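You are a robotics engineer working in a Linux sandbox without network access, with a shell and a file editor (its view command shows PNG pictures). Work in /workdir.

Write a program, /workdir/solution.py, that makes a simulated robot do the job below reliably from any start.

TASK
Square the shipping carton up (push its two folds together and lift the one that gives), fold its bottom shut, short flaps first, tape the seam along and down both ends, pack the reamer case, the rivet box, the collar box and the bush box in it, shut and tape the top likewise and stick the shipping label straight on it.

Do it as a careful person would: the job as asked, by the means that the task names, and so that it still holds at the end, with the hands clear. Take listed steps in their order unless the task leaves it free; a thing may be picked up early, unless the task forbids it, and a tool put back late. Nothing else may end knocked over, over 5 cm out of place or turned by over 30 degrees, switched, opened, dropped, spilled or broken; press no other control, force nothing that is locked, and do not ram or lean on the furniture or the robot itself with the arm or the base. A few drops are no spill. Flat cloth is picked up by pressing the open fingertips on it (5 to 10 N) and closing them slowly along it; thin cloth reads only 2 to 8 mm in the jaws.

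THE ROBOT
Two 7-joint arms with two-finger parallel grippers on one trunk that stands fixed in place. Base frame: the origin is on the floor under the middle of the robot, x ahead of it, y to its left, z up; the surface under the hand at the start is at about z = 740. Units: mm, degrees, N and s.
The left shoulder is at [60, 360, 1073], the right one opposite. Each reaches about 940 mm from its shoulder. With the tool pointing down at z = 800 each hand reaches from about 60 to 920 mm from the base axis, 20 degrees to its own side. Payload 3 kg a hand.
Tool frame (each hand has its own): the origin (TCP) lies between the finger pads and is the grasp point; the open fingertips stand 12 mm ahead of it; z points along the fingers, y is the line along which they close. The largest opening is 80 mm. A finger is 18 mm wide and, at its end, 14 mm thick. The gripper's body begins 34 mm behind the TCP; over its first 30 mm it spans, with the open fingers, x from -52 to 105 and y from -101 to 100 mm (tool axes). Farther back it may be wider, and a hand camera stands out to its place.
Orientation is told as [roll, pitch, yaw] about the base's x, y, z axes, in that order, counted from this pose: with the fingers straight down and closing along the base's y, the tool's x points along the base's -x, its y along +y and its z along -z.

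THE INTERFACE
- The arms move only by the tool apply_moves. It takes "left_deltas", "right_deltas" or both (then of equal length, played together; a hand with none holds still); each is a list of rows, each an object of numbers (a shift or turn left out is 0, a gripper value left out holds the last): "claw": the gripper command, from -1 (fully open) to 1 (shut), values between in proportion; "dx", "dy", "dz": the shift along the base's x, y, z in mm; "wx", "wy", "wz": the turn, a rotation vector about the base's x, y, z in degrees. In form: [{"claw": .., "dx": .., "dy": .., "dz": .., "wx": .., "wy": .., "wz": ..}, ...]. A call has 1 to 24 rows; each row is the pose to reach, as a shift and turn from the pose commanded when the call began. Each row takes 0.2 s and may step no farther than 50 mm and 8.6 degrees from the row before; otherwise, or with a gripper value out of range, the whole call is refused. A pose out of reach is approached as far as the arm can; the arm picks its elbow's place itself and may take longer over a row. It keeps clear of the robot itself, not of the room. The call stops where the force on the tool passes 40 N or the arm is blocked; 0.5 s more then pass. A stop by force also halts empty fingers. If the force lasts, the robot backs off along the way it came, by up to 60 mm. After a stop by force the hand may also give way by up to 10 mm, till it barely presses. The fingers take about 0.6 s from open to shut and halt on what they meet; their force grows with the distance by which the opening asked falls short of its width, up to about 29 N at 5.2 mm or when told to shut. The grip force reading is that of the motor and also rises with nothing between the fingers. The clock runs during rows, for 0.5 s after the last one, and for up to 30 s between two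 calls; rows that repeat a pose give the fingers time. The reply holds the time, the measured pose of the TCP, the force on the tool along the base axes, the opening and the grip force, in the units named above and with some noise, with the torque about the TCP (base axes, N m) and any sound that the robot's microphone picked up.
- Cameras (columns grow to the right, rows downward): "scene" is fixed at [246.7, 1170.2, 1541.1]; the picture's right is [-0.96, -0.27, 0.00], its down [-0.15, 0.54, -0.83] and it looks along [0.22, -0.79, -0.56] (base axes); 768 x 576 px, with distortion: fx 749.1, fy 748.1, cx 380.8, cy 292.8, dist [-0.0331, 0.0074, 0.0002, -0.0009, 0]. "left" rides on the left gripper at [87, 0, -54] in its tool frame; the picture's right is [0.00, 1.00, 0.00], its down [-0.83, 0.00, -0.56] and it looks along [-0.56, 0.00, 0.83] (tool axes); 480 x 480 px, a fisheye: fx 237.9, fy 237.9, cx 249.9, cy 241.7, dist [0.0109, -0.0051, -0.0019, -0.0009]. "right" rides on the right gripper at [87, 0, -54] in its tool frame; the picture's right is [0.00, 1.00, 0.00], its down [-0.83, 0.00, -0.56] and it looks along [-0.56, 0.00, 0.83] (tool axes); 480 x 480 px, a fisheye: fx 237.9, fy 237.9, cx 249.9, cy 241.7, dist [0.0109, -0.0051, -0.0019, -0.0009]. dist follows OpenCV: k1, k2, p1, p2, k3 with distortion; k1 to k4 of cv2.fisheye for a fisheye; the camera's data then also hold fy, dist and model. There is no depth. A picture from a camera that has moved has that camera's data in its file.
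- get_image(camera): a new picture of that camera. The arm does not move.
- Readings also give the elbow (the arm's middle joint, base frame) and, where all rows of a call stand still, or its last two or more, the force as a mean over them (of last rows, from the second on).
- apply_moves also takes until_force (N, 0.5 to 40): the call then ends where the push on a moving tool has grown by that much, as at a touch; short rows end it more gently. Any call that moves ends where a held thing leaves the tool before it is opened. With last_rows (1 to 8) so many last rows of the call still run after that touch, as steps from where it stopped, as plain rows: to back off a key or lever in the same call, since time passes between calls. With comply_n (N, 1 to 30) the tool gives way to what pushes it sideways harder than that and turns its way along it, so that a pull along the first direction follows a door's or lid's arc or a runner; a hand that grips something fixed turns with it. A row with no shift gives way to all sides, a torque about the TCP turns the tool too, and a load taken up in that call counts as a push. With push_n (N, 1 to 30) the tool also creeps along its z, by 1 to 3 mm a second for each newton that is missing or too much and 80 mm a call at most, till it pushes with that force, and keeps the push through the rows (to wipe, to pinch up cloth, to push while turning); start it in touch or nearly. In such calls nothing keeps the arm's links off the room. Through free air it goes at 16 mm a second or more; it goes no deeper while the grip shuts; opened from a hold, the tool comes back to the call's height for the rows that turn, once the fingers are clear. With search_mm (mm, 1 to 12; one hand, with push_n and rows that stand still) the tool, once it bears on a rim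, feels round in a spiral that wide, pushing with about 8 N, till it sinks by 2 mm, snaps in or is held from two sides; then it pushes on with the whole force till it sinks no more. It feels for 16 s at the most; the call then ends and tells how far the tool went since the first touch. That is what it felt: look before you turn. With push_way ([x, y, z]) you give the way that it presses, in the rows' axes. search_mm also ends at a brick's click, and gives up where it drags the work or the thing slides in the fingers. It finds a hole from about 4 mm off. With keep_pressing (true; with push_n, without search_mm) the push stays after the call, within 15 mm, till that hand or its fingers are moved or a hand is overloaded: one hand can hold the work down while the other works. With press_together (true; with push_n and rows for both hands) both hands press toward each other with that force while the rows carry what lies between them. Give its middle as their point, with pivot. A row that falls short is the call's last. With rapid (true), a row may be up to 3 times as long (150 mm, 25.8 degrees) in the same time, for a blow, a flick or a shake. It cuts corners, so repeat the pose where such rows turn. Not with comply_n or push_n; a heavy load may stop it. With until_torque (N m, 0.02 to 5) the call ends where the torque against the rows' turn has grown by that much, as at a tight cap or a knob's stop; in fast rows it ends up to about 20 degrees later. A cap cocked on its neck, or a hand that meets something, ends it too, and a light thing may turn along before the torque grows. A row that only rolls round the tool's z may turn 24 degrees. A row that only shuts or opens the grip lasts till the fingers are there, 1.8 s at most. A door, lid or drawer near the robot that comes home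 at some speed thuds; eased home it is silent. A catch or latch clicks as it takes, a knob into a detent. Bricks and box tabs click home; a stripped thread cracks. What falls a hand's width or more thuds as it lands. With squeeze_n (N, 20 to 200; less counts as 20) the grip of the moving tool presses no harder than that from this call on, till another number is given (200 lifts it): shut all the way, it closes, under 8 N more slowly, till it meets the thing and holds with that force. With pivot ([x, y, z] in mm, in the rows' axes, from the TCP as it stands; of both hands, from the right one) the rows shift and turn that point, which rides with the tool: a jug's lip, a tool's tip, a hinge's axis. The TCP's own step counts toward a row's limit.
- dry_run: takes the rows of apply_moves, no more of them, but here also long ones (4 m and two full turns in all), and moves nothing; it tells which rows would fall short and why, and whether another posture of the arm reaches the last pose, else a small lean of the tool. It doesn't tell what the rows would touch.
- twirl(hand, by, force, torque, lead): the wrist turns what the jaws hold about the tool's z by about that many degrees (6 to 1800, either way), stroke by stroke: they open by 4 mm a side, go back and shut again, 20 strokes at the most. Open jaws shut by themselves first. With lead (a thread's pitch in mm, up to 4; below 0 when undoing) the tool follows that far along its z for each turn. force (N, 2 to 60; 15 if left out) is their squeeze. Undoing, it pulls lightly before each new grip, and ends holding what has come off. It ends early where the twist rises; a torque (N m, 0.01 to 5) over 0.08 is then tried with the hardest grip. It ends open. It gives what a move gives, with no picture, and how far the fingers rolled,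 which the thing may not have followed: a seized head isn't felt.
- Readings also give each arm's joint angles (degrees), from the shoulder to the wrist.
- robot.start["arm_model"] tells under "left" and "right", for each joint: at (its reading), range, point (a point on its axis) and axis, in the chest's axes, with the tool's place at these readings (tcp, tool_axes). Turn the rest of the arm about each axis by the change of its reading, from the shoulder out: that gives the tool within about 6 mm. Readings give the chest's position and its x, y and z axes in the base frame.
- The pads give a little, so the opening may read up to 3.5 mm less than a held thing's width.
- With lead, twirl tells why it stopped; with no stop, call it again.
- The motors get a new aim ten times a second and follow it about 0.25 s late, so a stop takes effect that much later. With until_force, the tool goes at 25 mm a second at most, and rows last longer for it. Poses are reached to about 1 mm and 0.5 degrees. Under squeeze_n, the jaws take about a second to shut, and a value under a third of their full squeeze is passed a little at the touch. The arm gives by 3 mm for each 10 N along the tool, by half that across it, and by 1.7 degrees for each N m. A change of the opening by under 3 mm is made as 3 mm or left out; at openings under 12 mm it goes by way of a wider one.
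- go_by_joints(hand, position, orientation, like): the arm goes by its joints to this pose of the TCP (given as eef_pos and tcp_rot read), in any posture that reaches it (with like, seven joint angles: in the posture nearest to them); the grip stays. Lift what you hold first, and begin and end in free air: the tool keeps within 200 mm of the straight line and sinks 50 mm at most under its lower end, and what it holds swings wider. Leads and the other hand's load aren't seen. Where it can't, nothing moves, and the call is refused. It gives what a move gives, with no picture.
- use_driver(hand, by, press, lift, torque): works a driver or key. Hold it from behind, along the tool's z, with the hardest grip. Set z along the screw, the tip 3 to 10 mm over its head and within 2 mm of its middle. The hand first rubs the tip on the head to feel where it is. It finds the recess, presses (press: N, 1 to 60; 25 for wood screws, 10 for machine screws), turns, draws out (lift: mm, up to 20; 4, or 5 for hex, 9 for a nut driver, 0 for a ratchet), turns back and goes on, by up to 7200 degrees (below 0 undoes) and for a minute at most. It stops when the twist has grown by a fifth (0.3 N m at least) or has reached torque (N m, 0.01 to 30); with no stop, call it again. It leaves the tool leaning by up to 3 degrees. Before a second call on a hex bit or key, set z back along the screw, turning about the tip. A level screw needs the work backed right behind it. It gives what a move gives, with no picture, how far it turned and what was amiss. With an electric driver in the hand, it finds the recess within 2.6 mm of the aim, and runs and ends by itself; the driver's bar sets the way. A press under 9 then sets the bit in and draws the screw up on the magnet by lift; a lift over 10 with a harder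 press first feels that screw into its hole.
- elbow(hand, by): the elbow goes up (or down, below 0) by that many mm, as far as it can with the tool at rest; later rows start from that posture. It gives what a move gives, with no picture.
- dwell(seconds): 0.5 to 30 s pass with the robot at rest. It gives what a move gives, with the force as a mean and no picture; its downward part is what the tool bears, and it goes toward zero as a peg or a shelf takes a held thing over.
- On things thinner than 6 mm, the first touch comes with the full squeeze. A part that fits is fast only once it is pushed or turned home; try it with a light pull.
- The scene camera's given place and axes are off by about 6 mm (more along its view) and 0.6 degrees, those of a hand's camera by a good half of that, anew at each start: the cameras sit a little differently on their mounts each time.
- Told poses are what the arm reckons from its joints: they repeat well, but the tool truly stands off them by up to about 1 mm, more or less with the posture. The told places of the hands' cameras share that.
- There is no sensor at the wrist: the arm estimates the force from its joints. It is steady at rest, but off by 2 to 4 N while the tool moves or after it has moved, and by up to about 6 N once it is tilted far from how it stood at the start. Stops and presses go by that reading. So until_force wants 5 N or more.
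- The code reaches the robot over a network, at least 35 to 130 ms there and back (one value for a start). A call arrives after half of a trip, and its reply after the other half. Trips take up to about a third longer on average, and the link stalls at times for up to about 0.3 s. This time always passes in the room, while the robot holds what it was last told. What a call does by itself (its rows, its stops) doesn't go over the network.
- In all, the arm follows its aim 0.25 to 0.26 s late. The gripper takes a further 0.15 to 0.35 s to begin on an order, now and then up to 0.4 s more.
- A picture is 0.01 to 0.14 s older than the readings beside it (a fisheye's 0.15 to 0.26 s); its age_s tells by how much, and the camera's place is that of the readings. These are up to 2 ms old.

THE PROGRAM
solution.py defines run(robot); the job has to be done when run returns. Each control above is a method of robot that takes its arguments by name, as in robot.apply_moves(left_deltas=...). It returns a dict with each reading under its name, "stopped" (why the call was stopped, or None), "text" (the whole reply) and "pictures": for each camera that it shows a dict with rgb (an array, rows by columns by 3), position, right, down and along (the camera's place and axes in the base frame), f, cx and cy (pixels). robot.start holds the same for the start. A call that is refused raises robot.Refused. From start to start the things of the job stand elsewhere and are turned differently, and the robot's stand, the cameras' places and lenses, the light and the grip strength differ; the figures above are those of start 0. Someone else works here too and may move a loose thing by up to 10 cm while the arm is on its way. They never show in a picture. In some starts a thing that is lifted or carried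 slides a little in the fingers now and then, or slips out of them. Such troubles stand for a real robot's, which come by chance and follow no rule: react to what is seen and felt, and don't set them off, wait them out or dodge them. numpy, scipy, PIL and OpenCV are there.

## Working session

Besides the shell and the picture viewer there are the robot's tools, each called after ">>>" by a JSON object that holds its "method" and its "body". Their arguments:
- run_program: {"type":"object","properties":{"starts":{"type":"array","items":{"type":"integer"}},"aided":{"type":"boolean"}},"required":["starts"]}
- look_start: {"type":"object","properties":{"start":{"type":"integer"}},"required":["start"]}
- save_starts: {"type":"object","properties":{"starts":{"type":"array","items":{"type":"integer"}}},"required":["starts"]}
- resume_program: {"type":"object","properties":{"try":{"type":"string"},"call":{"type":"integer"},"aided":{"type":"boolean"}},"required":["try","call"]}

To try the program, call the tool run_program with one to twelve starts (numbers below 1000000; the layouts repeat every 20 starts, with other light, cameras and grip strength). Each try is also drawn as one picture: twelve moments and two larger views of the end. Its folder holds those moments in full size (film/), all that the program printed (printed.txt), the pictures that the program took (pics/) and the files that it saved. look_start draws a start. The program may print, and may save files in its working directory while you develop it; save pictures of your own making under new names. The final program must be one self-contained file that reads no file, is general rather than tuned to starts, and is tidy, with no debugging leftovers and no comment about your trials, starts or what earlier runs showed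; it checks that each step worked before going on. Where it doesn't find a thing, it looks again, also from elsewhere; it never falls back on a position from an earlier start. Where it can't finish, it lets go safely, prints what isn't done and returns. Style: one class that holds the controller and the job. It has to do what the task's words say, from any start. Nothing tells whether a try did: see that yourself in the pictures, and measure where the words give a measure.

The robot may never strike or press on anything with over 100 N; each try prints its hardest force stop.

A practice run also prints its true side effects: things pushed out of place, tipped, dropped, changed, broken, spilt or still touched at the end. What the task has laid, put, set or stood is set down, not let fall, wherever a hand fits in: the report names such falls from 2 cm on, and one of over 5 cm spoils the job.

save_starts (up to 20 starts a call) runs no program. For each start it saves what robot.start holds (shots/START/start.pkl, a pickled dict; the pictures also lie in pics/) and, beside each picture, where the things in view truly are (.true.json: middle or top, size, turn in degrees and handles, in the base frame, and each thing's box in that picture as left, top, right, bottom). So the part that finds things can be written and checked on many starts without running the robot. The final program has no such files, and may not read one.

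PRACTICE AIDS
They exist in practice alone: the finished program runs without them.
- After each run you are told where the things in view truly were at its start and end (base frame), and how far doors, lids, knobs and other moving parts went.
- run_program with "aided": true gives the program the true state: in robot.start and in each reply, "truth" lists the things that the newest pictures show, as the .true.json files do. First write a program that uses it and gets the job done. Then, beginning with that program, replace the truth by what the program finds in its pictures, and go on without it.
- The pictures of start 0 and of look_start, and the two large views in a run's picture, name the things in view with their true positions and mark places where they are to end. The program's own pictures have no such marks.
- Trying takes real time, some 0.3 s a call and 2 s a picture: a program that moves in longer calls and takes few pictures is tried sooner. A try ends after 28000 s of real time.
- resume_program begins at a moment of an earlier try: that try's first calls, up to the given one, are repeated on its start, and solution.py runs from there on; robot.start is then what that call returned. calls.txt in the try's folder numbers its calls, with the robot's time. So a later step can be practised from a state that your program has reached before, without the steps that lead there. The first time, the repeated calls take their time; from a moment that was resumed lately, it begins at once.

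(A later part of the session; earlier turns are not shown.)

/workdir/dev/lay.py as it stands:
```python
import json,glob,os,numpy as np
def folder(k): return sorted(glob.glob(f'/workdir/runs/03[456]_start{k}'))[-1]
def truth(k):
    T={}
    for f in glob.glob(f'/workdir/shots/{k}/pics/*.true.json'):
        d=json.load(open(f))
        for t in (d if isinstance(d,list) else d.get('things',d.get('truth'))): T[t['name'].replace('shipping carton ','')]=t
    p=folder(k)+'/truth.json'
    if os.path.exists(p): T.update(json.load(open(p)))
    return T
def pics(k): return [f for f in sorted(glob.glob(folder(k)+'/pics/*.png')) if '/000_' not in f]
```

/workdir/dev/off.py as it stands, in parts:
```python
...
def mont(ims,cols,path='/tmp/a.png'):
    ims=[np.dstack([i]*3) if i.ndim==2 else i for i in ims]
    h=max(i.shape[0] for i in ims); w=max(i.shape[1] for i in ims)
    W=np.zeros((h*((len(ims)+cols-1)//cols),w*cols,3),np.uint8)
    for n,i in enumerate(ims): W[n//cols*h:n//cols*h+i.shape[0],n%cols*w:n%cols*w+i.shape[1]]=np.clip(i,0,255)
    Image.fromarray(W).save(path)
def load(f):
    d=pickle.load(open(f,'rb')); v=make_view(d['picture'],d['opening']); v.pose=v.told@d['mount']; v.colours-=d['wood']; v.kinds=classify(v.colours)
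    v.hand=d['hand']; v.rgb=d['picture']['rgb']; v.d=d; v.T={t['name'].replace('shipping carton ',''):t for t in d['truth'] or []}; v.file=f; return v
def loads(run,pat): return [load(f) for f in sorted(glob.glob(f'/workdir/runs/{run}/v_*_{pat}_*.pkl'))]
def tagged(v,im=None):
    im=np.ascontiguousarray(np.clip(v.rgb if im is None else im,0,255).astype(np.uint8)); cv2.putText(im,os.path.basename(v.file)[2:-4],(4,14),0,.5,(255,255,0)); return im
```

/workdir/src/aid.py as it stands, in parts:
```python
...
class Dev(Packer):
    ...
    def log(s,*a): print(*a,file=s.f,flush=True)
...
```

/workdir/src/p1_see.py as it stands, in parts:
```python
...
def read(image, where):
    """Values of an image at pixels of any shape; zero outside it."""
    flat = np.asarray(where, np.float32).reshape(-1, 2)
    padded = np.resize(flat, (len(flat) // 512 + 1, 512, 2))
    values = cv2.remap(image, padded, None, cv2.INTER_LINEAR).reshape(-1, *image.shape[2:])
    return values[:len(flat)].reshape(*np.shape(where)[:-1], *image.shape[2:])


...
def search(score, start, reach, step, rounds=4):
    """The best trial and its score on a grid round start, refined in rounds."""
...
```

```bash
cd /workdir; grep "^#\(1[6-9][0-9]\) " runs/051_start33/log.txt | sed 's/Q\[[^]]*\]//g; s/  */ /g; s/\[ /[/g' | cut -c1-150;  grep "^#\(49[01]\|56[0-9]\|57[0-4]\) " runs/051_start33/log.txt | sed 's/Q\[[^]]*\]//g; s/  */ /g; s/\[ /[/g' | cut -c1-120; grep "^#625" runs/051_start33/log.txt; grep "^#18[0-2] " runs/051_start34/log.txt | cut -c1-140
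```

```text
#160 t=334.4 lift_gun R [370 -382 829] [0 0 7] F[1 0 0] M[0.12, 0.14, 0.07] o50 
#161 t=337.6 lift_gun R [370 -382 769] [0 0 8] F[2 0 0] M[-0.06, 0.22, -0.04] o50 
#162 t=339.9 lift_gun R [370 -382 769] [0 0 7] F[0 0 5] M[0.24, 0.42, 0.05] o22 
#163 t=342.7 lift_gun R [370 -382 999] [0 0 7] F[2 -1 -5] M[0.02, 0.42, -0.08] o22 
#164 t=347.3 feel_roller R [507 -138 949] [91 80 1] F[2 2 -6] M[0.07, -0.1, 0.65] o22 
#165 t=350.6 feel_roller R [507 -138 940] [91 80 1] F[1 3 -7] M[0.04, -0.12, 0.63] o22 stopped in row 14 (right hand): the force on the tool changed b
#166 t=351.8 feel_roller L [480 392 1060] [0 0 -50] F[0 2 0] M[-0.06, -0.06, -0.08] o80 R [507 -138 940] [91 80 1] F[1 3 -7] M[0.04, -0.11, 0.64] o22 
#167 t=353.4 feel_roller R [506 -138 1136] [89 80 -1] F[2 3 -7] M[0.1, -0.12, 0.57] o22 
#168 t=357.0 find_carton L [633 174 1066] [0 -18 -135] F[-1 0 -1] M[-0.19, -0.07, 0.05] o80 
#170 t=360.2 find_carton L [509 234 1054] [0 -11 -90] F[0 1 -1] M[-0.04, 0.02, -0.01] o80 
#172 t=363.8 stand_by L [479 393 1060] [0 0 -50] F[-1 1 0] M[-0.08, -0.21, 0.26] o80 
#173 t=366.6 run_tape L [458 45 991] [0 -30 -50] F[-1 0 1] M[0.0, 0.09, 0.25] o60 
#174 t=368.2 run_tape L [460 45 948] [-1 -30 -49] F[0 -2 12] M[-0.31, 0.63, 0.48] o61 
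#175 t=370.3 run_tape L [458 45 933] [0 -30 -50] F[-1 0 17] M[-0.05, 0.25, 0.13] o59 
#176 t=373.3 run_tape R [654 48 1060] [86 84 -3] F[2 2 -6] M[-0.02, -0.08, 0.67] o22 
#177 t=375.9 run_tape R [627 46 1061] [87 82 -3] F[10 2 -7] M[0.1, -1.29, 0.61] o23 heard: rip
#178 t=378.5 run_tape R [627 46 1100] [85 82 -5] F[8 2 -7] M[-0.07, -1.22, 0.44] o23 heard: rip
#179 t=381.1 run_tape R [621 48 1116] [89 82 -1] F[4 3 -6] M[0.17, -0.43, 0.61] o22 
#180 t=383.6 run_tape R [558 47 1118] [90 80 1] F[3 2 0] M[0.09, -0.29, 0.78] o22 heard: rip, rip
#181 t=386.2 run_tape L [507 106 950] [0 -50 -90] F[0 -4 1] M[0.21, 0.11, 0.23] o60 
#182 t=388.0 run_tape L [507 105 933] [0 -50 -90] F[-4 -5 18] M[0.18, 0.23, 0.36] o80 
#183 t=393.4 run_tape R [331 45 1089] [90 48 0] F[4 2 4] M[0.0, -1.11, 0.72] o22 heard: rip, rip, rip
#184 t=394.7 run_tape R [304 45 1085] [90 46 1] F[3 2 4] M[0.1, -1.16, 0.69] o22 
#185 t=400.1 run_tape R [221 43 1015] [90 19 0] F[2 3 -6] M[0.01, 0.2, 0.59] o22 
#186 t=402.5 run_tape R [208 44 976] [90 10 0] F[3 2 -6] M[-0.06, 0.02, 0.81] o22 
#187 t=404.6 run_tape R [214 44 975] [90 11 0] F[-7 3 -6] M[-0.06, 0.7, 0.65] o22 
#188 t=407.6 run_tape R [214 44 932] [90 11 1] F[-4 3 -5] M[-0.06, 0.4, 0.68] o22 
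#189 t=409.2 run_tape R [256 44 1000] [90 35 0] F[1 3 -6] M[0.0, 0.16, 0.49] o22 
#190 t=410.7 run_tape R [279 44 1019] [90 44 0] F[0 2 -7] M[0.06, 0.34, 0.67] o22 
#191 t=412.0 run_tape R [299 44 1032] [90 52 0] F[-3 3 -7] M[0.11, 0.55, 0.53] o22 heard: snap
#192 t=414.3 run_tape R [310 44 1138] [90 64 0] F[2 2 -7] M[0.03, -0.07, 0.55] o22 
#193 t=416.7 run_tape L [506 210 1051] [0 -50 -90] F[-2 -1 1] M[0.21, -0.08, 0.1] o80 R [488 -185 1153] [91 85 1] F[2 3 -6] M[-0.1, -0.14, 0.58] o22 
#194 t=421.0 lay_gun R [370 -382 999] [0 0 8] F[2 2 -4] M[-0.25, 0.56, -0.05] o22 
#195 t=423.6 lay_gun R [369 -383 784] [0 0 7] F[3 0 -4] M[-0.16, 0.59, -0.03] o22 
#196 t=425.3 lay_gun R [369 -383 769] [0 0 7] F[3 0 -5] M[-0.26, 0.66, 0.08] o22 stopped in row 5 (right hand): the force on the tool changed by as mu
#197 t=426.7 lay_gun R [369 -383 769] [0 0 7] F[4 0 1] M[-0.05, 0.42, 0.02] o56 
#198 t=428.9 lay_gun R [371 -382 918] [0 0 7] F[2 1 0] M[-0.08, 0.29, 0.11] o56 
#199 t=432.9 find_carton L [632 172 1066] [0 -18 -135] F[0 -1 2] M[-0.06, 0.27, -0.03] o80 R [384 -78 1066] [0 -18 45] F[2 1 0] M[-0.22, 0.29, -0.09] 
#490 t=1025.7 lift_gun R [370 -383 998] [0 0 9] F[2 0 -6] M[-0.24, 0.5, 0.11] o22 
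#491 t=1029.7 feel_roller R [511 -138 1042] [94 80 4] F[2 2 -4] M[0.05, -0.12, 0.7] o23 stopped in row 17 (right hand): 
#560 t=1162.7 run_tape R [554 53 1045] [89 80 0] F[3 1 1] M[-0.16, -0.26, 0.7] o22 heard: rip, rip stops so far: 1, the 
#561 t=1165.3 run_tape L [502 111 878] [0 -50 -90] F[-2 -3 3] M[0.53, -0.03, 0.18] o60 stops so far: 1, the hardest at 4
#562 t=1167.2 run_tape L [502 111 859] [0 -50 -90] F[-5 -2 20] M[0.21, 0.06, 0.2] o80 stops so far: 1, the hardest at 43
#563 t=1172.6 run_tape R [327 51 1016] [90 48 0] F[2 2 2] M[0.08, -1.05, 0.68] o22 heard: rip, rip, rip, rip stops so fa
#564 t=1173.8 run_tape R [298 51 1012] [90 47 1] F[2 3 3] M[0.06, -1.17, 0.78] o22 heard: rip stops so far: 1, the harde
#565 t=1179.2 run_tape R [215 50 942] [90 19 0] F[2 3 -6] M[-0.1, -0.04, 0.83] o22 stops so far: 1, the hardest at 43 N
#566 t=1181.8 run_tape R [203 50 903] [90 10 0] F[2 1 -6] M[-0.03, -0.06, 0.82] o22 stops so far: 1, the hardest at 43 N
#567 t=1183.8 run_tape R [209 51 903] [90 11 0] F[-7 2 -7] M[-0.03, 0.47, 0.67] o22 heard: rip stops so far: 1, the hard
#568 t=1186.8 run_tape R [209 51 859] [90 11 0] F[-7 2 -6] M[-0.05, 0.4, 0.53] o22 heard: rip, snap, rip stops so far: 1
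#569 t=1188.5 run_tape R [251 50 928] [90 35 1] F[-1 2 -6] M[-0.02, 0.27, 0.55] o22 stops so far: 1, the hardest at 43 N
#570 t=1189.9 run_tape R [275 51 947] [90 44 1] F[-1 2 -6] M[-0.14, 0.28, 0.59] o22 heard: snap, rip stops so far: 1, th
#571 t=1192.1 run_tape R [304 51 1066] [90 65 1] F[0 2 -7] M[0.03, -0.01, 0.6] o22 heard: snap stops so far: 1, the hard
#572 t=1194.7 run_tape L [502 216 978] [0 -50 -90] F[-1 -3 1] M[0.1, -0.06, 0.21] o80 R [482 -178 1081] [90 85 1] F[2 2 
#573 t=1198.9 lay_gun R [371 -382 999] [0 0 10] F[1 0 -3] M[-0.21, 0.47, 0.11] o22 stops so far: 1, the hardest at 43 N
#574 t=1201.2 lay_gun R [371 -382 806] [0 0 10] F[0 0 0] M[0.07, 0.06, 0.03] o0 stopped in row 9 (right hand): the held 
#625 t=1295.2 stand_by L [ 479  391 1059] [0 0 0] F[0 0 2] M[-0.23, 0.19, 0.04] o80 Q[ -8 -21   4 143   2  58  -5] R [ 480 -288 1060] [0 0 0] F[0 0 0] M[-0.01, 0.11, 0.1] o56 Q[-92  57 116 138 -50  81  50]  stops so far: 1, the hardest at 43 N
#180 t=377.6 lift_gun R [ 376 -457  769] [ 0  0 13] F[ 0 -1  1] M[-0.19, -0.62, 0.0] o22 Q[-16  14   0 165   5   1 -34] 
#181 t=380.4 lift_gun R [ 375 -457 1000] [ 0  0 13] F[ 1  0 -6] M[-0.28, 0.33, -0.07] o22 Q[-15 -34  -2 162  -2  52 -29] 
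#182 t=385.2 feel_roller R [ 479 -120  957] [96 82  6] F[ 6  2 22] M[0.3, 1.64, 0.28] o29 Q[  1  15   4 142  94  88  15] 
```

```bash
cd /workdir; ./lg 051_start33 150 | sed -n '/^#490 /,/^#545 /p' | grep -v "let_go\|go_by\|stand_by\|find_carton" | sed 's/stops so far.*//'; grep -h "set_down L\|pack L" runs/04[5-9]*/log.txt runs/05*/log.txt | grep "as much" | sed 's/Q\[[^]]*\]//g; s/  */ /g' | cut -c1-110; ls runs/051_start33/pics | head -100 | tr '\n' ' ' | cut -c1-50; ls runs/051_start33/ | grep "mishap\|v_17\|v_16" | tr '\n' ' '; ls runs/051_start34/ | grep "mishap\|v_18" | tr '\n' ' '; cat dev/off.py
```

```text
#490 t=1025.7 lift_gun R [370 -383 998] [0 0 9] F[2 0 -6] o22 
#491 t=1029.7 feel_roller R [511 -138 1042] [94 80 4] F[2 2 -4] o23 stopped in row 17 (right hand): the force on the tool passed its limit at 43 N (th
MISHAP stopped in row 17 (right hand): the force on the tool passed its limit at 43 N (the readings are from after the stop)
#492 PIC scene Bb=90.0 Bt=49.4 Bw=91.2 carton [505.0, 131.0, 792.0] yaw -1.0 tilt 90 ftf=51.6 ltf=87.9 lw=88.8 rtf=87.8 rw=88.8
#496 t=1035.3 lay_gun R [370 -382 998] [0 0 9] F[2 2 -4] o22 
#497 t=1037.7 lay_gun R [369 -381 785] [0 -1 11] F[-2 2 0] o24 
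#498 t=1039.3 lay_gun R [368 -381 770] [1 -1 10] F[-4 1 6] o24 
#499 t=1041.9 lay_gun R [367 -381 771] [1 -2 10] F[2 0 -1] o58 
#500 t=1043.6 lay_gun R [370 -382 918] [0 0 9] F[2 0 -1] o58 
 CARTON [504.3 52.8] yaw 0.4 moved 0 flaps [52 50 90 88] shear 0 fit 0.43; err [-0.7 -1.2] Bb=90 Bt=49 ftf=52 ltf=88 lw=89 rbf=90 rtf=88
 CARTON [503.6 52.7] yaw 0.1 moved 1 flaps [52 50 90 88] shear 0 fit 0.43; [504.3 52.7] yaw -0.1 moved 0 flaps [52 50 90 88] shear -1 fit 0.45; err [-
 TAPE 0.0
#519 t=1073.7 hover_gun R [404 -378 959] [0 0 9] F[3 1 0] o56 
 SEEN red tape gun [413. -366.1 769. ] 20.1 fit [0.66] err [-6. -3.1] 1.1 tilt 0
#521 t=1076.7 hover_gun R [496 -335 959] [0 0 20] F[2 0 0] o56 
 SEEN red tape gun [415.6 -365.8 769. ] 20.1 fit [0.72] err [-3.4 -2.8] 1.1 tilt 0
#523 t=1079.3 lift_gun R [465 -348 830] [0 0 20] F[1 0 0] o50 
#524 t=1082.5 lift_gun R [466 -347 769] [0 0 20] F[2 1 -1] o50 
#525 t=1084.5 lift_gun R [466 -348 769] [0 0 20] F[2 1 0] o22 
#526 t=1087.3 lift_gun R [465 -348 999] [0 0 20] F[1 1 -5] o22 
#527 t=1089.2 lay_gun R [370 -383 999] [0 0 9] F[2 0 -4] o22 
#528 t=1091.6 lay_gun R [370 -383 785] [0 -1 9] F[1 0 -1] o22 
#529 t=1093.2 lay_gun R [370 -382 770] [0 -1 9] F[1 -1 0] o22 
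#530 t=1095.0 lay_gun R [370 -382 768] [0 0 9] F[1 0 0] o56 
#531 t=1096.5 lay_gun R [370 -382 918] [0 0 9] F[2 0 0] o56 
#532 t=1098.7 hover_gun R [405 -377 959] [0 0 9] F[1 0 1] o56 
 SEEN red tape gun [318.4 -391.2 769. ] 9.8 fit [0.72] err [-3.6 -1.2] 0.8 tilt 0
 CARTON [504.2 52.8] yaw 0.3 moved 0 flaps [52 50 90 90] shear 0 fit 0.44; err [-0.8 -1.2] Bb=90 Bt=49 ftf=52 ltf=88 lw=89 rbf=90 rtf=88
#538 t=1110.7 hover_gun R [405 -376 959] [0 0 10] F[2 1 -1] o56 
 SEEN red tape gun [318.9 -391.4 769. ] 9.9 fit [0.72] err [-3.1 -1.4] 0.9 tilt 0
#540 t=1113.4 lift_gun R [371 -383 829] [0 0 10] F[2 0 -1] o50 
#541 t=1116.6 lift_gun R [371 -382 769] [0 0 10] F[2 1 0] o50 
#542 t=1118.7 lift_gun R [371 -382 769] [0 0 10] F[2 0 -1] o22 
#543 t=1121.5 lift_gun R [371 -382 998] [0 1 10] F[1 0 -4] o22 
#544 t=1126.1 feel_roller R [507 -138 949] [90 80 0] F[1 3 -6] o22 
#545 t=1129.3 feel_roller R [507 -138 940] [90 80 0] F[1 2 -6] o22 stopped in row 13 (right hand): the force on the tool changed by as much as was ask
#20 t=37.2 set_down L [528 365 768] [0 0 0] F[ 0 2 -2] M[-0.3, -0.23, -0.16] o45 stopped in row 5 (left hand):
#33 t=59.7 set_down L [663 364 758] [0 0 0] F[1 2 2] M[-0.03, 0.11, -0.24] o40 stopped in row 5 (left hand): t
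#46 t=81.8 set_down L [528 275 770] [0 0 0] F[ 0 2 -3] M[-0.2, -0.24, -0.05] o55 stopped in row 5 (left hand):
#20 t=36.8 set_down L [528 365 770] [0 0 0] F[1 2 0] M[-0.18, -0.23, -0.07] o50 stopped in row 6 (left hand): 
#31 t=53.6 set_down L [423 364 768] [0 0 0] F[ 1 1 -3] M[-0.06, -0.21, -0.01] o45 stopped in row 6 (left hand)
#53 t=95.3 set_down L [318 304 770] [ 0 0 -90] F[ 0 0 -3] M[-0.07, -0.14, -0.08] o55 stopped in row 6 (left ha
#37 t=63.8 set_down L [536 205 776] [ 0 0 18] F[ 0 2 -1] M[-0.34, 0.11, 0.03] o0 stopped in row 2 (left hand):
#59 t=100.0 set_down L [423 452 759] [0 0 0] F[ 0 0 -1] M[-0.3, -0.01, 0.17] o40 stopped in row 6 (left hand):
#357 t=756.1 set_down L [477 362 788] [ 0 0 -55] F[-1 2 2] M[-0.13, 0.09, 0.22] o0 stopped in row 4 (left hand
#21 t=40.4 set_down L [533 410 758] [0 0 0] F[ 0 -1 0] M[0.09, 0.07, 0.02] o40 stopped in row 6 (left hand): t
#53 t=88.6 set_down L [397 410 768] [0 0 0] F[ 2 -1 -1] M[-0.07, 0.25, -0.08] o45 stopped in row 6 (left hand)
#65 t=108.6 set_down L [682 410 770] [0 0 0] F[1 0 2] M[-0.11, 0.17, 0.06] o50 stopped in row 6 (left hand): t
#77 t=128.0 set_down L [532 304 774] [ 0 0 -90] F[ 1 -2 0] M[0.14, 0.3, -0.04] o56 stopped in row 6 (left hand
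#59 t=92.9 set_down L [584 215 788] [ 0 0 -75] F[-1 -2 2] M[0.04, -0.18, 0.06] o0 stopped in row 2 (left hand)
000_left.json 000_left.png 000_right.json 000_righ
v_033_mishap_left.pkl v_034_mishap_right.pkl v_095_mishap_left.pkl v_096_mishap_right.pkl v_169_find_carton_left.pkl v_171_find_carton_left.pkl v_203_mishap_left.pkl v_204_mishap_right.pkl v_290_mishap_left.pkl v_291_mishap_right.pkl v_353_mishap_left.pkl v_354_mishap_right.pkl v_406_mishap_left.pkl v_407_mishap_right.pkl v_429_mishap_left.pkl v_430_mishap_right.pkl v_493_mishap_left.pkl v_494_mishap_right.pkl v_576_mishap_left.pkl v_577_mishap_right.pkl v_627_mishap_left.pkl v_628_mishap_right.pkl v_032_mishap_left.pkl v_033_mishap_right.pkl v_113_mishap_left.pkl v_114_mishap_right.pkl v_187_find_carton_left.pkl v_189_find_carton_left.pkl v_209_mishap_left.pkl v_210_mishap_right.pkl v_241_mishap_left.pkl v_242_mishap_right.pkl v_273_mishap_left.pkl v_274_mishap_right.pkl v_308_mishap_left.pkl v_309_mishap_right.pkl import sys,glob,json,pickle,time,os,numpy as np
sys.path.insert(0,'/workdir/dev')
import lay
from PIL import Image
np.set_printoptions(precision=2,suppress=True,linewidth=200)
src=''.join(open(f).read() for f in sorted(glob.glob('/workdir/src/p[1-4]*.py')))
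exec(compile(src,'sol','exec'))
def picture(path):
    c=json.load(open(path.replace('.png','.json'))); c['rgb']=np.array(Image.open(path).convert('RGB')); return c
def survey_views(k,mount=None):
    out=[]; wood={}
    for i,f in enumerate(lay.pics(k)):
        h='left' if 'left' in f else 'right'; p=picture(f)
        v=make_view(p,0 if i<2 else 80); v.hand=h; v.rgb=p['rgb']; out.append(v)
        if h not in wood: wood[h]=wood_colour(v)
        v.colours-=wood[h]; v.kinds=classify(v.colours)
        if mount: v.pose=v.told@mount[h]
    return out
def mont(ims,cols,path='/tmp/a.png'):
    ims=[np.dstack([i]*3) if i.ndim==2 else i for i in ims]
    h=max(i.shape[0] for i in ims); w=max(i.shape[1] for i in ims)
    W=np.zeros((h*((len(ims)+cols-1)//cols),w*cols,3),np.uint8)
    for n,i in enumerate(ims): W[n//cols*h:n//cols*h+i.shape[0],n%cols*w:n%cols*w+i.shape[1]]=np.clip(i,0,255)
    Image.fromarray(W).save(path)
def load(f):
    d=pickle.load(open(f,'rb')); v=make_view(d['picture'],d['opening']); v.pose=v.told@d['mount']; v.colours-=d['wood']; v.kinds=classify(v.colours)
    v.hand=d['hand']; v.rgb=d['picture']['rgb']; v.d=d; v.T={t['name'].replace('shipping carton ',''):t for t in d['truth'] or []}; v.file=f; return v
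def loads(run,pat): return [load(f) for f in sorted(glob.glob(f'/workdir/runs/{run}/v_*_{pat}_*.pkl'))]
def tagged(v,im=None):
    im=np.ascontiguousarray(np.clip(v.rgb if im is None else im,0,255).astype(np.uint8)); cv2.putText(im,os.path.basename(v.file)[2:-4],(4,14),0,.5,(255,255,0)); return im
```

```bash
cd /workdir/dev; cat > h1.py <<'E'
from off import *
R='/workdir/runs/'
V=[load(R+f) for f in ('051_start33/v_494_mishap_right.pkl','051_start33/v_493_mishap_left.pkl','051_start34/v_187_find_carton_left.pkl','051_start34/v_189_find_carton_left.pkl','051_start33/v_169_find_carton_left.pkl','051_start33/v_171_find_carton_left.pkl')]
mont([tagged(v) for v in V],3)
for v in V: print(v.T.get('red tape gun'))
E
python3 h1.py
```

```text
{'name': 'red tape gun', 'centre': [540.0, -145.0, 898.0], 'size': [307.0, 125.0, 58.0], 'yaw': -53.0, 'tilt': 84, 'foot_top_z': [738.0, 1058.0], 'handles': [[515.0, -136.0, 989.0]]}
{'name': 'red tape gun', 'centre': [540.0, -145.0, 898.0], 'size': [307.0, 125.0, 58.0], 'yaw': -53.0, 'tilt': 84, 'foot_top_z': [738.0, 1058.0], 'handles': [[515.0, -136.0, 989.0]]}
{'name': 'red tape gun', 'centre': [521.0, -125.0, 1000.0], 'size': [307.0, 125.0, 58.0], 'yaw': -1.0, 'tilt': 90, 'foot_top_z': [837.0, 1163.0], 'handles': [[486.0, -124.0, 1088.0]]}
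{'name': 'red tape gun', 'centre': [521.0, -124.0, 1000.0], 'size': [307.0, 125.0, 58.0], 'yaw': -1.0, 'tilt': 90, 'foot_top_z': [837.0, 1162.0], 'handles': [[486.0, -124.0, 1088.0]]}
{'name': 'red tape gun', 'centre': [531.0, -138.0, 1098.0], 'size': [307.0, 125.0, 58.0], 'yaw': 0.0, 'tilt': 90, 'foot_top_z': [935.0, 1260.0], 'handles': [[498.0, -138.0, 1187.0]]}
{'name': 'red tape gun', 'centre': [531.0, -138.0, 1098.0], 'size': [307.0, 125.0, 58.0], 'yaw': 0.0, 'tilt': 90, 'foot_top_z': [935.0, 1260.0], 'handles': [[498.0, -138.0, 1186.0]]}
```

View /tmp/a.png

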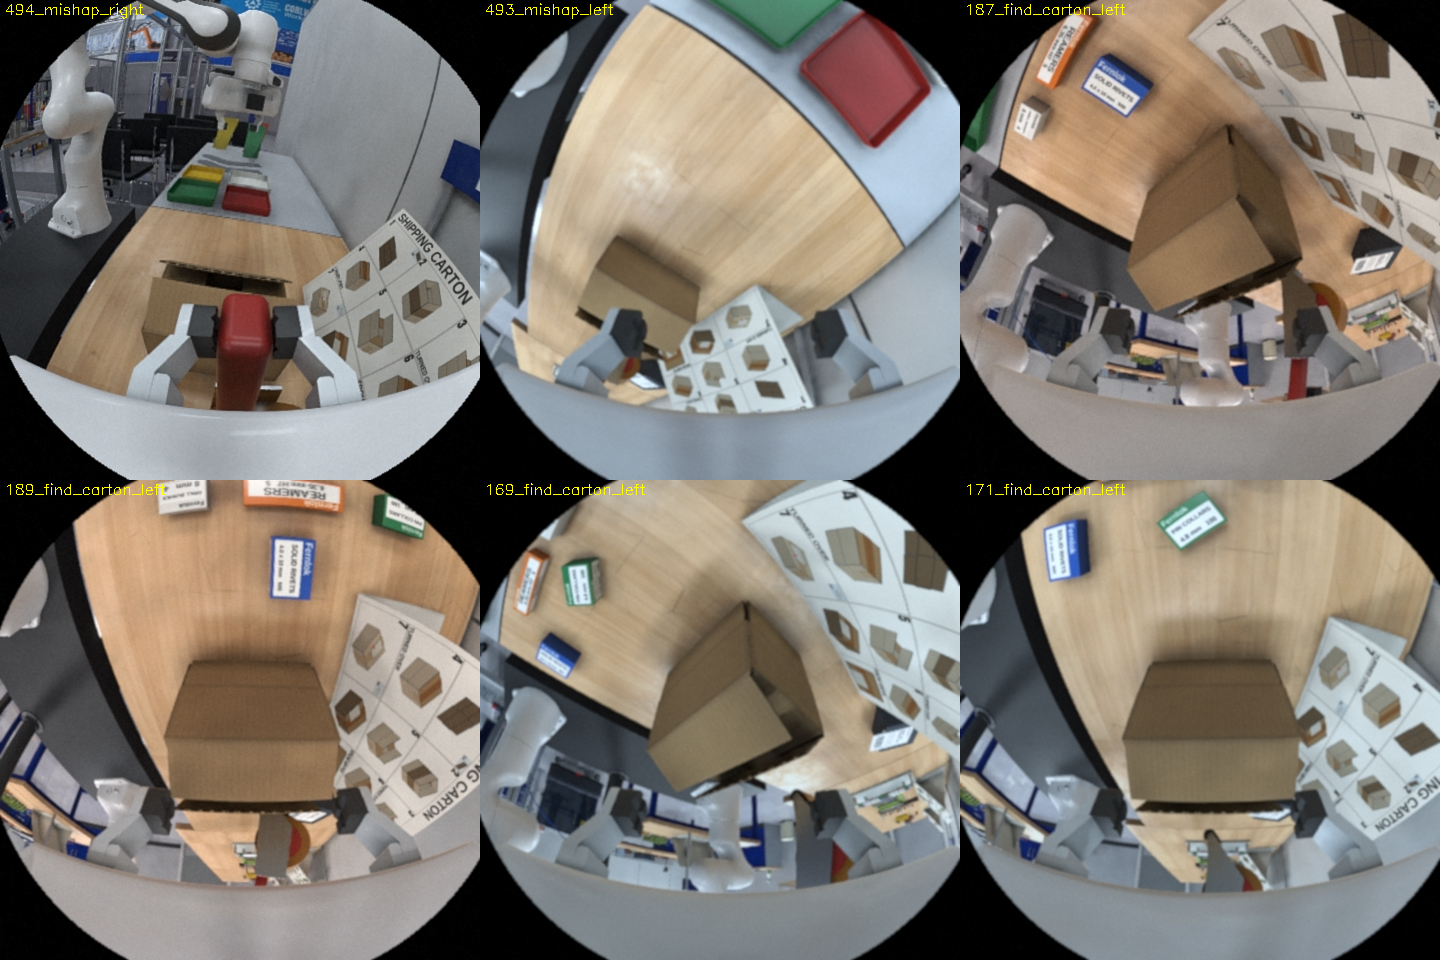

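```bash
cd /workdir/dev; cat > h2.py <<'E'
from off import *
V=[v for v in loads('051_start33','find_carton') if 199<v.d['n']<203]
ims=[]
for v in V:
    ims.append(cv2.resize(tagged(v)[90:420,60:420],None,fx=2,fy=2,interpolation=cv2.INTER_CUBIC))
mont(ims,2)
E
python3 h2.py
```

```text
(no output)
```

View /tmp/a.png

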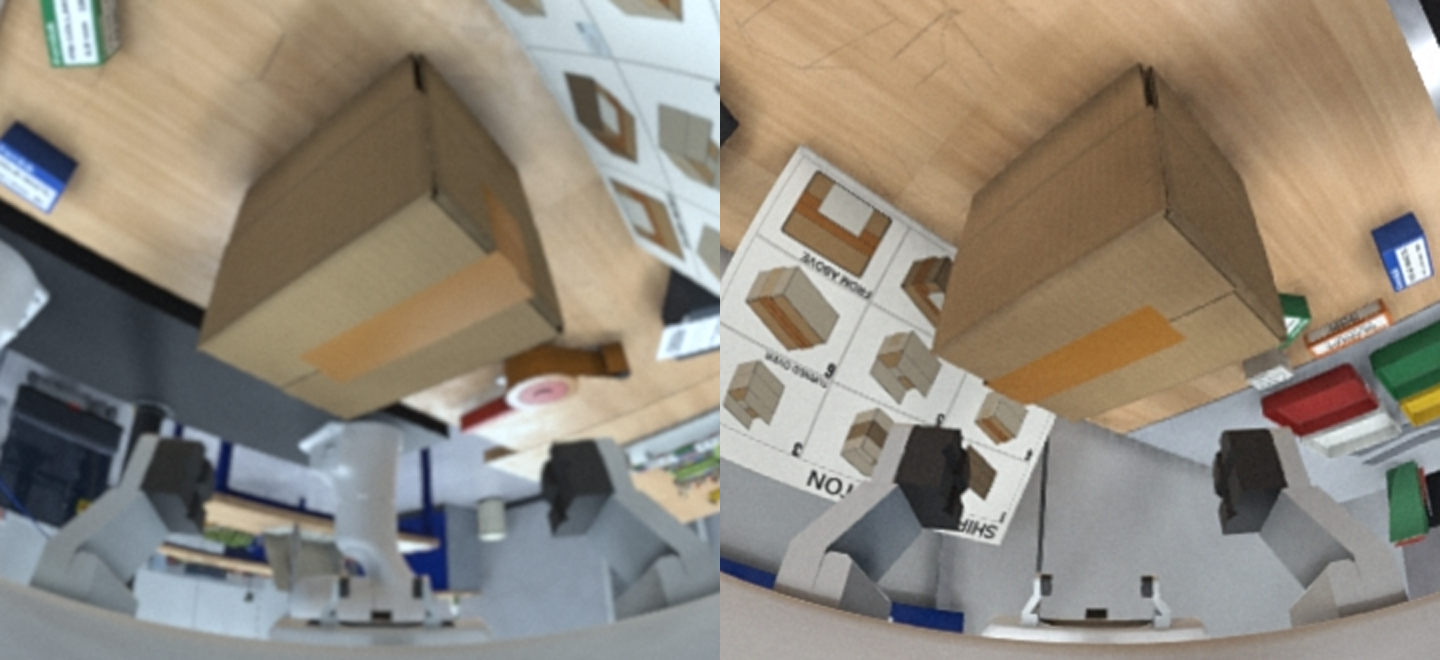

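```bash
cd /workdir; for r in 047_start24 050_start37 051_start38 051_start33 051_start23; do echo == $r; ./lg $r 400 | grep -B12 "TAPE 1\|TAPE 0.0" | grep -A0 "heard\|TAPE" | grep -v hover | cut -c1-120 | head -0; python3 - $r <<'E'
import sys,re
L=open(f'/workdir/runs/{sys.argv[1]}/log.txt').read().split('\n')
for i,l in enumerate(L):
    if 'run_tape L' in l and 'run_tape' not in L[i-1]:
        j=i
        while j<len(L) and ('run_tape' in L[j]): j+=1
        pre=[x for x in L[:i] if 'CARTON' in x][-1:]; post=[x for x in L[j:] if 'CARTON' in x][:1]
        f=lambda x: re.findall(r'\[([^\]]*)\] yaw (\S+)',x)[-1:]+re.findall(r'err \[[^\]]*\]',x)
        print('  pre',f(pre[0]) if pre else '', 'post',f(post[0]) if post else '')
        print('   ',' | '.join(re.sub(r' +',' ',re.search(r'R \[([^\]]*)\].*?F\[([^\]]*)\]',x).expand(r'\1 F\2'))+(' '+''.join(w.strip()[0] for w in x.split('heard:')[1].split('stops')[0].split(',')) if 'heard' in x else '') for x in L[i:j] if 'run_tape R' in x))
E
done
```

```text
== 047_start24
  pre  post 
     690 54 1061 F 0 0 -2 |  663 52 1062 F 6 0 -2 r |  663 52 1101 F 6 -1 -4 r |  657 54 1118 F 2 0 -2 |  594 54 1120 F1 2 3 rr |  368 54 1091 F2 1 7 rrrr |  340 53 1087 F0 0 7 r |  256 53 1015 F 1 0 -4 | 243 54 976 F-2 0 -1 | 249 53 976 F-11 1 -2 r | 249 54 932 F-8 1 -3 r |  292 53 1001 F 0 0 -4 |  316 53 1020 F-3 0 -3 |  334 54 1033 F-4 0 -2 s |  346 54 1140 F 0 -2 -4
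  pre  post 
    684 54 988 F-1 0 -2 | 658 54 990 F 8 0 -2 r |  658 54 1030 F 6 0 -5 r |  652 55 1045 F 1 0 -2 r |  589 56 1046 F1 0 3 rr |  362 60 1017 F 1 -1 6 rrrr |  334 61 1014 F0 0 7 r | 250 62 942 F 0 1 -4 | 238 62 904 F 0 1 -2 | 242 62 903 F-10 0 -2 r | 242 62 859 F-8 1 -1 rsr | 286 61 928 F-2 0 -4 sr | 310 61 948 F-5 0 -3 | 329 61 960 F-6 0 -3 s |  340 60 1067 F-1 1 -3
== 050_start37
  pre [('475.8  71.1', '0.1'), 'err [-0.2 -0.4]'] post [('476.2  68.7', '1.8'), 'err [-0.8  1.2]']
     622 71 1060 F 1 -2 -2 |  595 71 1061 F 7 -3 -3 r |  595 70 1100 F 7 -3 -5 rr |  590 72 1117 F 2 -3 -1 |  527 72 1119 F 4 -3 6 rr |  300 71 1090 F 1 -3 6 rrrr |  272 71 1086 F 3 -2 7 r |  189 71 1015 F 2 -3 -2 | 176 71 976 F 1 -3 -1 | 180 71 976 F-12 -4 -1 r | 181 71 932 F-10 -4 -1 rr |  224 71 1000 F-2 -4 -5 |  247 71 1020 F-2 -2 -4 |  266 70 1032 F-5 -2 -4 s |  278 71 1139 F 0 -2 -3
  pre [('472.2  74. ', '1.7'), 'err [-1.3  1. ]'] post [('473.8  73.7', '1.5'), 'err [-0.2  1.2]']
    618 78 987 F 1 -3 -3 | 592 76 988 F 8 -2 -3 r |  591 76 1027 F 5 -2 -4 r |  586 78 1044 F 1 -1 1 r |  523 76 1045 F 3 -3 6 rr |  297 69 1016 F 1 -3 8 rrrr |  269 67 1012 F2 0 7 r | 185 66 942 F 0 -2 -2 | 173 65 902 F 1 -4 -3 | 178 65 903 F-7 -4 -3 r | 178 65 859 F-9 -2 -3 rrsr | 221 67 927 F 0 -2 -5 | 244 67 946 F-1 -2 -4 | 263 68 959 F-4 -3 -2 s |  274 68 1066 F 2 -3 -3
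== 051_start38
  pre [('529.6  34.6', '-1.2'), 'err [ 0.1 -1.4]'] post [('531.   40.9', '0.1'), 'err [0.  1.4]']
     676 31 1060 F-2 -4 -3 |  649 31 1061 F 4 -3 -2 r |  648 31 1101 F 2 -3 -5 rr |  643 32 1117 F-1 -3 -1 |  580 34 1119 F-2 -2 5 rr |  354 39 1089 F-2 -1 8 rrrr |  326 39 1086 F-1 -1 6 r |  243 41 1015 F-4 -2 -2 | 230 41 976 F-2 -3 -4 | 236 42 976 F-14 -2 -3 r | 237 41 932 F-11 -2 0 r |  278 40 1000 F-5 -3 -4 |  302 39 1019 F-6 -2 -4 |  321 39 1032 F-8 -3 -3 s |  331 39 1139 F-3 -2 -4
  pre [('530.1  37.4', '0.6'), 'err [-0.4  2.4]'] post [('531.4  36.1', '0.5'), 'err [-0.1  1.1]']
    675 39 988 F-4 -2 -2 | 649 37 988 F 5 -3 -4 r |  649 37 1027 F 2 -2 -6 rr |  644 38 1044 F-1 -3 0 r |  580 38 1044 F 0 -3 3 r |  355 35 1016 F-1 -2 6 rrrr |  327 35 1012 F-1 -3 6 r | 243 34 942 F-2 -2 -2 | 230 34 903 F-3 -3 -2 | 236 34 903 F-14 -2 -2 r | 236 33 858 F-13 -2 0 rsr | 278 35 928 F-8 -4 -3 | 302 34 947 F-7 -2 -5 | 320 35 959 F-10 -3 -5 s |  332 35 1066 F-4 -3 -5
== 051_start33
  pre [('507.3  46.9', '0.6'), 'err [-1.7 -3.6]'] post [('509.8  54.7', '-2.8'), 'err [-1.7 -1.8]']
     654 48 1060 F 2 2 -6 |  627 46 1061 F10 2 -7 r |  627 46 1100 F 8 2 -7 r |  621 48 1116 F 4 3 -6 |  558 47 1118 F3 2 0 rr |  331 45 1089 F4 2 4 rrr |  304 45 1085 F3 2 4 |  221 43 1015 F 2 3 -6 | 208 44 976 F 3 2 -6 | 214 44 975 F-7 3 -6 | 214 44 932 F-4 3 -5 |  256 44 1000 F 1 3 -6 |  279 44 1019 F 0 2 -7 |  299 44 1032 F-3 3 -7 s |  310 44 1138 F 2 2 -7
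  pre [('509.8  52.7', '-3.9'), 'err [-1.7 -3.8]'] post [('511.8  56.3', '-2.5'), 'err [-0.7 -0.2]']
     654 43 1061 F 2 2 -5 |  628 44 1062 F 9 2 -7 r |  628 44 1102 F 9 2 -7 r |  622 45 1118 F 4 3 -2 r |  560 49 1120 F4 3 2 rr |  333 65 1090 F4 2 4 rrrr |  305 67 1086 F4 2 4 r |  222 72 1016 F 3 2 -5 | 209 73 976 F 3 3 -6 | 215 73 976 F-5 4 -6 r | 216 72 932 F-4 3 -6 r |  258 70 1001 F 1 2 -5 |  281 68 1021 F 2 2 -7 |  300 66 1032 F-2 3 -7 s |  311 66 1140 F 2 2 -6
  pre [('503.1  52.9', '0.4'), 'err [-1.9 -1.1]'] post [('505.8  52.9', '-0.2'), 'err [-0.7 -1.1]']
    649 54 988 F 0 2 -7 | 622 52 988 F 8 2 -6 r |  622 52 1028 F 8 2 -8 r |  617 54 1044 F 3 3 -3 r |  554 53 1045 F3 1 1 rr |  327 51 1016 F2 2 2 rrrr |  298 51 1012 F2 3 3 r | 215 50 942 F 2 3 -6 | 203 50 903 F 2 1 -6 | 209 51 903 F-7 2 -7 r | 209 51 859 F-7 2 -6 rsr | 251 50 928 F-1 2 -6 | 275 51 947 F-1 2 -6 sr |  304 51 1066 F 0 2 -7 s
== 051_start23
  pre [('521.3  49.7', '-0.9'), 'err [-0.2  1.2]'] post [('523.2  48.6', '0.8'), 'err [1.2 2.6]']
     668 48 1059 F 2 -5 -5 |  640 47 1060 F 9 -5 -5 r |  640 46 1100 F 8 -5 -6 r |  635 48 1116 F 6 -5 -2 |  573 49 1118 F 4 -5 5 rr |  346 53 1088 F 5 -5 4 rrrr |  319 54 1085 F 5 -6 4 r |  235 54 1015 F 4 -4 -5 | 223 55 976 F 4 -6 -4 | 228 55 974 F-6 -4 -4 r | 229 55 931 F-4 -4 -3 rr |  271 54 1000 F 2 -4 -5 |  294 53 1019 F 1 -4 -5 |  312 53 1031 F 0 -5 -5 s |  324 53 1138 F 4 -4 -5
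```

```bash
cd /workdir/src; wc -l *.py; cat p1_head.py
```

```text
    90 aid.py
     4 final.py
     1 lay.py
   147 p1_head.py
   396 p1_see.py
   142 p2_motion.py
    92 p3_vision.py
   744 p4_job.py
     5 r.py
     3 t.py
  1624 total
"""Make up a shipping carton, pack four boxes in it, tape it shut and label it.

Poses are 4 x 4 matrices in the base frame (mm, degrees). The frame of the standing carton
lies in the middle of its walls, with x along the seam, away from the robot, and z up.
"""
import contextlib
import functools
import itertools
import math
from types import SimpleNamespace

import cv2
import numpy as np
from scipy.optimize import least_squares
from scipy.spatial.transform import Rotation

X, Y, Z = np.eye(3)
TABLE = 740.0
DOWN = np.diag([-1.0, 1.0, -1.0])
HANDS = ("left", "right")
SIDE = {"left": 1, "right": -1}


def sin(degrees):
    return math.sin(math.radians(degrees))


def cos(degrees):
    return math.cos(math.radians(degrees))


def wrap(angle, period=360.0, middle=0.0):
    return (angle - middle + period / 2) % period - period / 2 + middle


def rot(axis, degrees):
    return Rotation.from_rotvec(np.asarray(axis, float) * degrees, degrees=True).as_matrix()


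def frame(origin=(0, 0, 0), axes=np.eye(3)):
    pose = np.eye(4)
    pose[:3, :3], pose[:3, 3] = axes, origin
    return pose


def level(x, y, z, yaw=0.0):
    return frame((x, y, z), rot(Z, yaw))


def shift(x, y, z):
    return frame((x, y, z))


def turn(axis, degrees):
    return frame(axes=rot(axis, degrees))


def place(pose, points):
    return np.asarray(points, float) @ pose[:3, :3].T + pose[:3, 3]


def yaw_of(pose):
    return math.degrees(math.atan2(pose[1, 0], pose[0, 0]))


def tool(point, along, x):
    """Tool pose with the TCP at point, the fingers along a direction and the camera toward x."""
    z, x = np.asarray(along, float), np.asarray(x, float)
    return frame(point, np.stack([x, np.cross(z, x), z], 1))


def leaning(outward, lean, tip):
    """Tool that leans outward, camera on that side, with its fingertips' inner edge at tip."""
    outward = np.asarray(outward, float)
    x, z = outward * cos(lean) - Z * sin(lean), -outward * sin(lean) - Z * cos(lean)
    return tool(np.asarray(tip, float) - 12 * z - 9 * x, z, x)


def gap(start, end):
    """Shift and rotation vector from one pose to another."""
    turning = Rotation.from_matrix(end[:3, :3] @ start[:3, :3].T).as_rotvec(degrees=True)
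    return end[:3, 3] - start[:3, 3], turning


def apart(start, end):
    return tuple(np.linalg.norm(part) for part in gap(start, end))


def blend(start, end, share):
    step, turning = gap(start, end)
    return frame(start[:3, 3] + share * step, rot(turning, share) @ start[:3, :3])


def raised(poses, height):
    return [shift(0, 0, height) @ pose for pose in poses]


def descent(pose):
    return [shift(0, 0, height) @ pose for height in range(0, 101, 20)]


def rim(outline, count=6):
    """Points spread along the edges of an outline."""
    edges = np.roll(outline, -1, 0) - outline
    return np.concatenate([outline + edges * k / count for k in range(count)])


def clearance(points, outlines):
    """Least distance of points from convex outlines, seen from above; below zero inside one."""
    least = np.inf
    for outline in outlines:
        corners = outline[:, :2]
        edges = np.roll(corners, -1, 0) - corners
        offsets = points[:, None, :2] - corners
        along = np.clip((offsets * edges).sum(2) / (edges ** 2).sum(1), 0, 1)
        distance = np.linalg.norm(offsets - along[..., None] * edges, axis=2).min(1)
        inside = np.ptp(1 * (edges[:, 0] * offsets[..., 1] > edges[:, 1] * offsets[..., 0]), axis=1) == 0
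        least = np.where(inside, -distance, distance).min(initial=least)
    return least


def rectangle(pose, x0, x1, y0, y1):
    return place(pose, [(x0, y0, 0), (x1, y0, 0), (x1, y1, 0), (x0, y1, 0)])


BOXES = {
    "rivet box": (85, 55, 36),
    "collar box": (70, 50, 36),
    "bush box": (60, 45, 34),
    "reamer case": (125, 40, 24),
}
COLOURS = {"rivet box": "blue", "collar box": "green", "bush box": "pale", "reamer case": "orange"}
PACKED = {  # grip on the box; place of the TCP, side of the camera and pitch in the carton's frame
    "bush box": ((0, 17), (0, 14, 1), -Y, 6),
    "collar box": ((0, 17), (0, -14, 1), Y, 6),
    "reamer case": ((1, 0), (8, -27, 31), -X, 0),
    "rivet box": ((1, -6), (8, 27, 36), -X, 0),
}
WALLS = ((Y, 78, 108, 52), (-Y, 78, 108, 52), (X, 108, 78, 47), (-X, 108, 78, 47))  # side, distance, half width, top
OPEN, SPREAD, FOLDED, CLOSED = (0, 0, 0, 0), (-49, -49, 0, 0), (48, 48, 85, 85), (90, 90, 90, 90)  # flap angles
OUTLOOKS = ((560, 330, 1150, 25, -100), (470, 230, 1200, 15, 0), (400, 380, 1130, 15, -40), (620, 190, 1150, 20, 40))
HAND_BODY = [(105, 15, -48), (20, 101, -34), (-20, 101, -34), (-52, 15, -46),
             (-52, -15, -46), (-20, -101, -34), (20, -101, -34), (105, -15, -48)]
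ELBOW_UP, ELBOW_OUT = [0, 0, 0, 130, 0, 50, -45], [-45, 40, 60, 125, -90, 35, -20]  # joint angles
GUN_GRIP = tool((53, 0, 0), -Z, -X)  # in the gun's frame: mid-handle, x toward the roll
ROLLER = np.array([236.0, -34.0, 0.0])
CAMERA = tool((87, 0, -54), (-sin(34), 0, cos(34)), Y)  # in the frame of its tool
```

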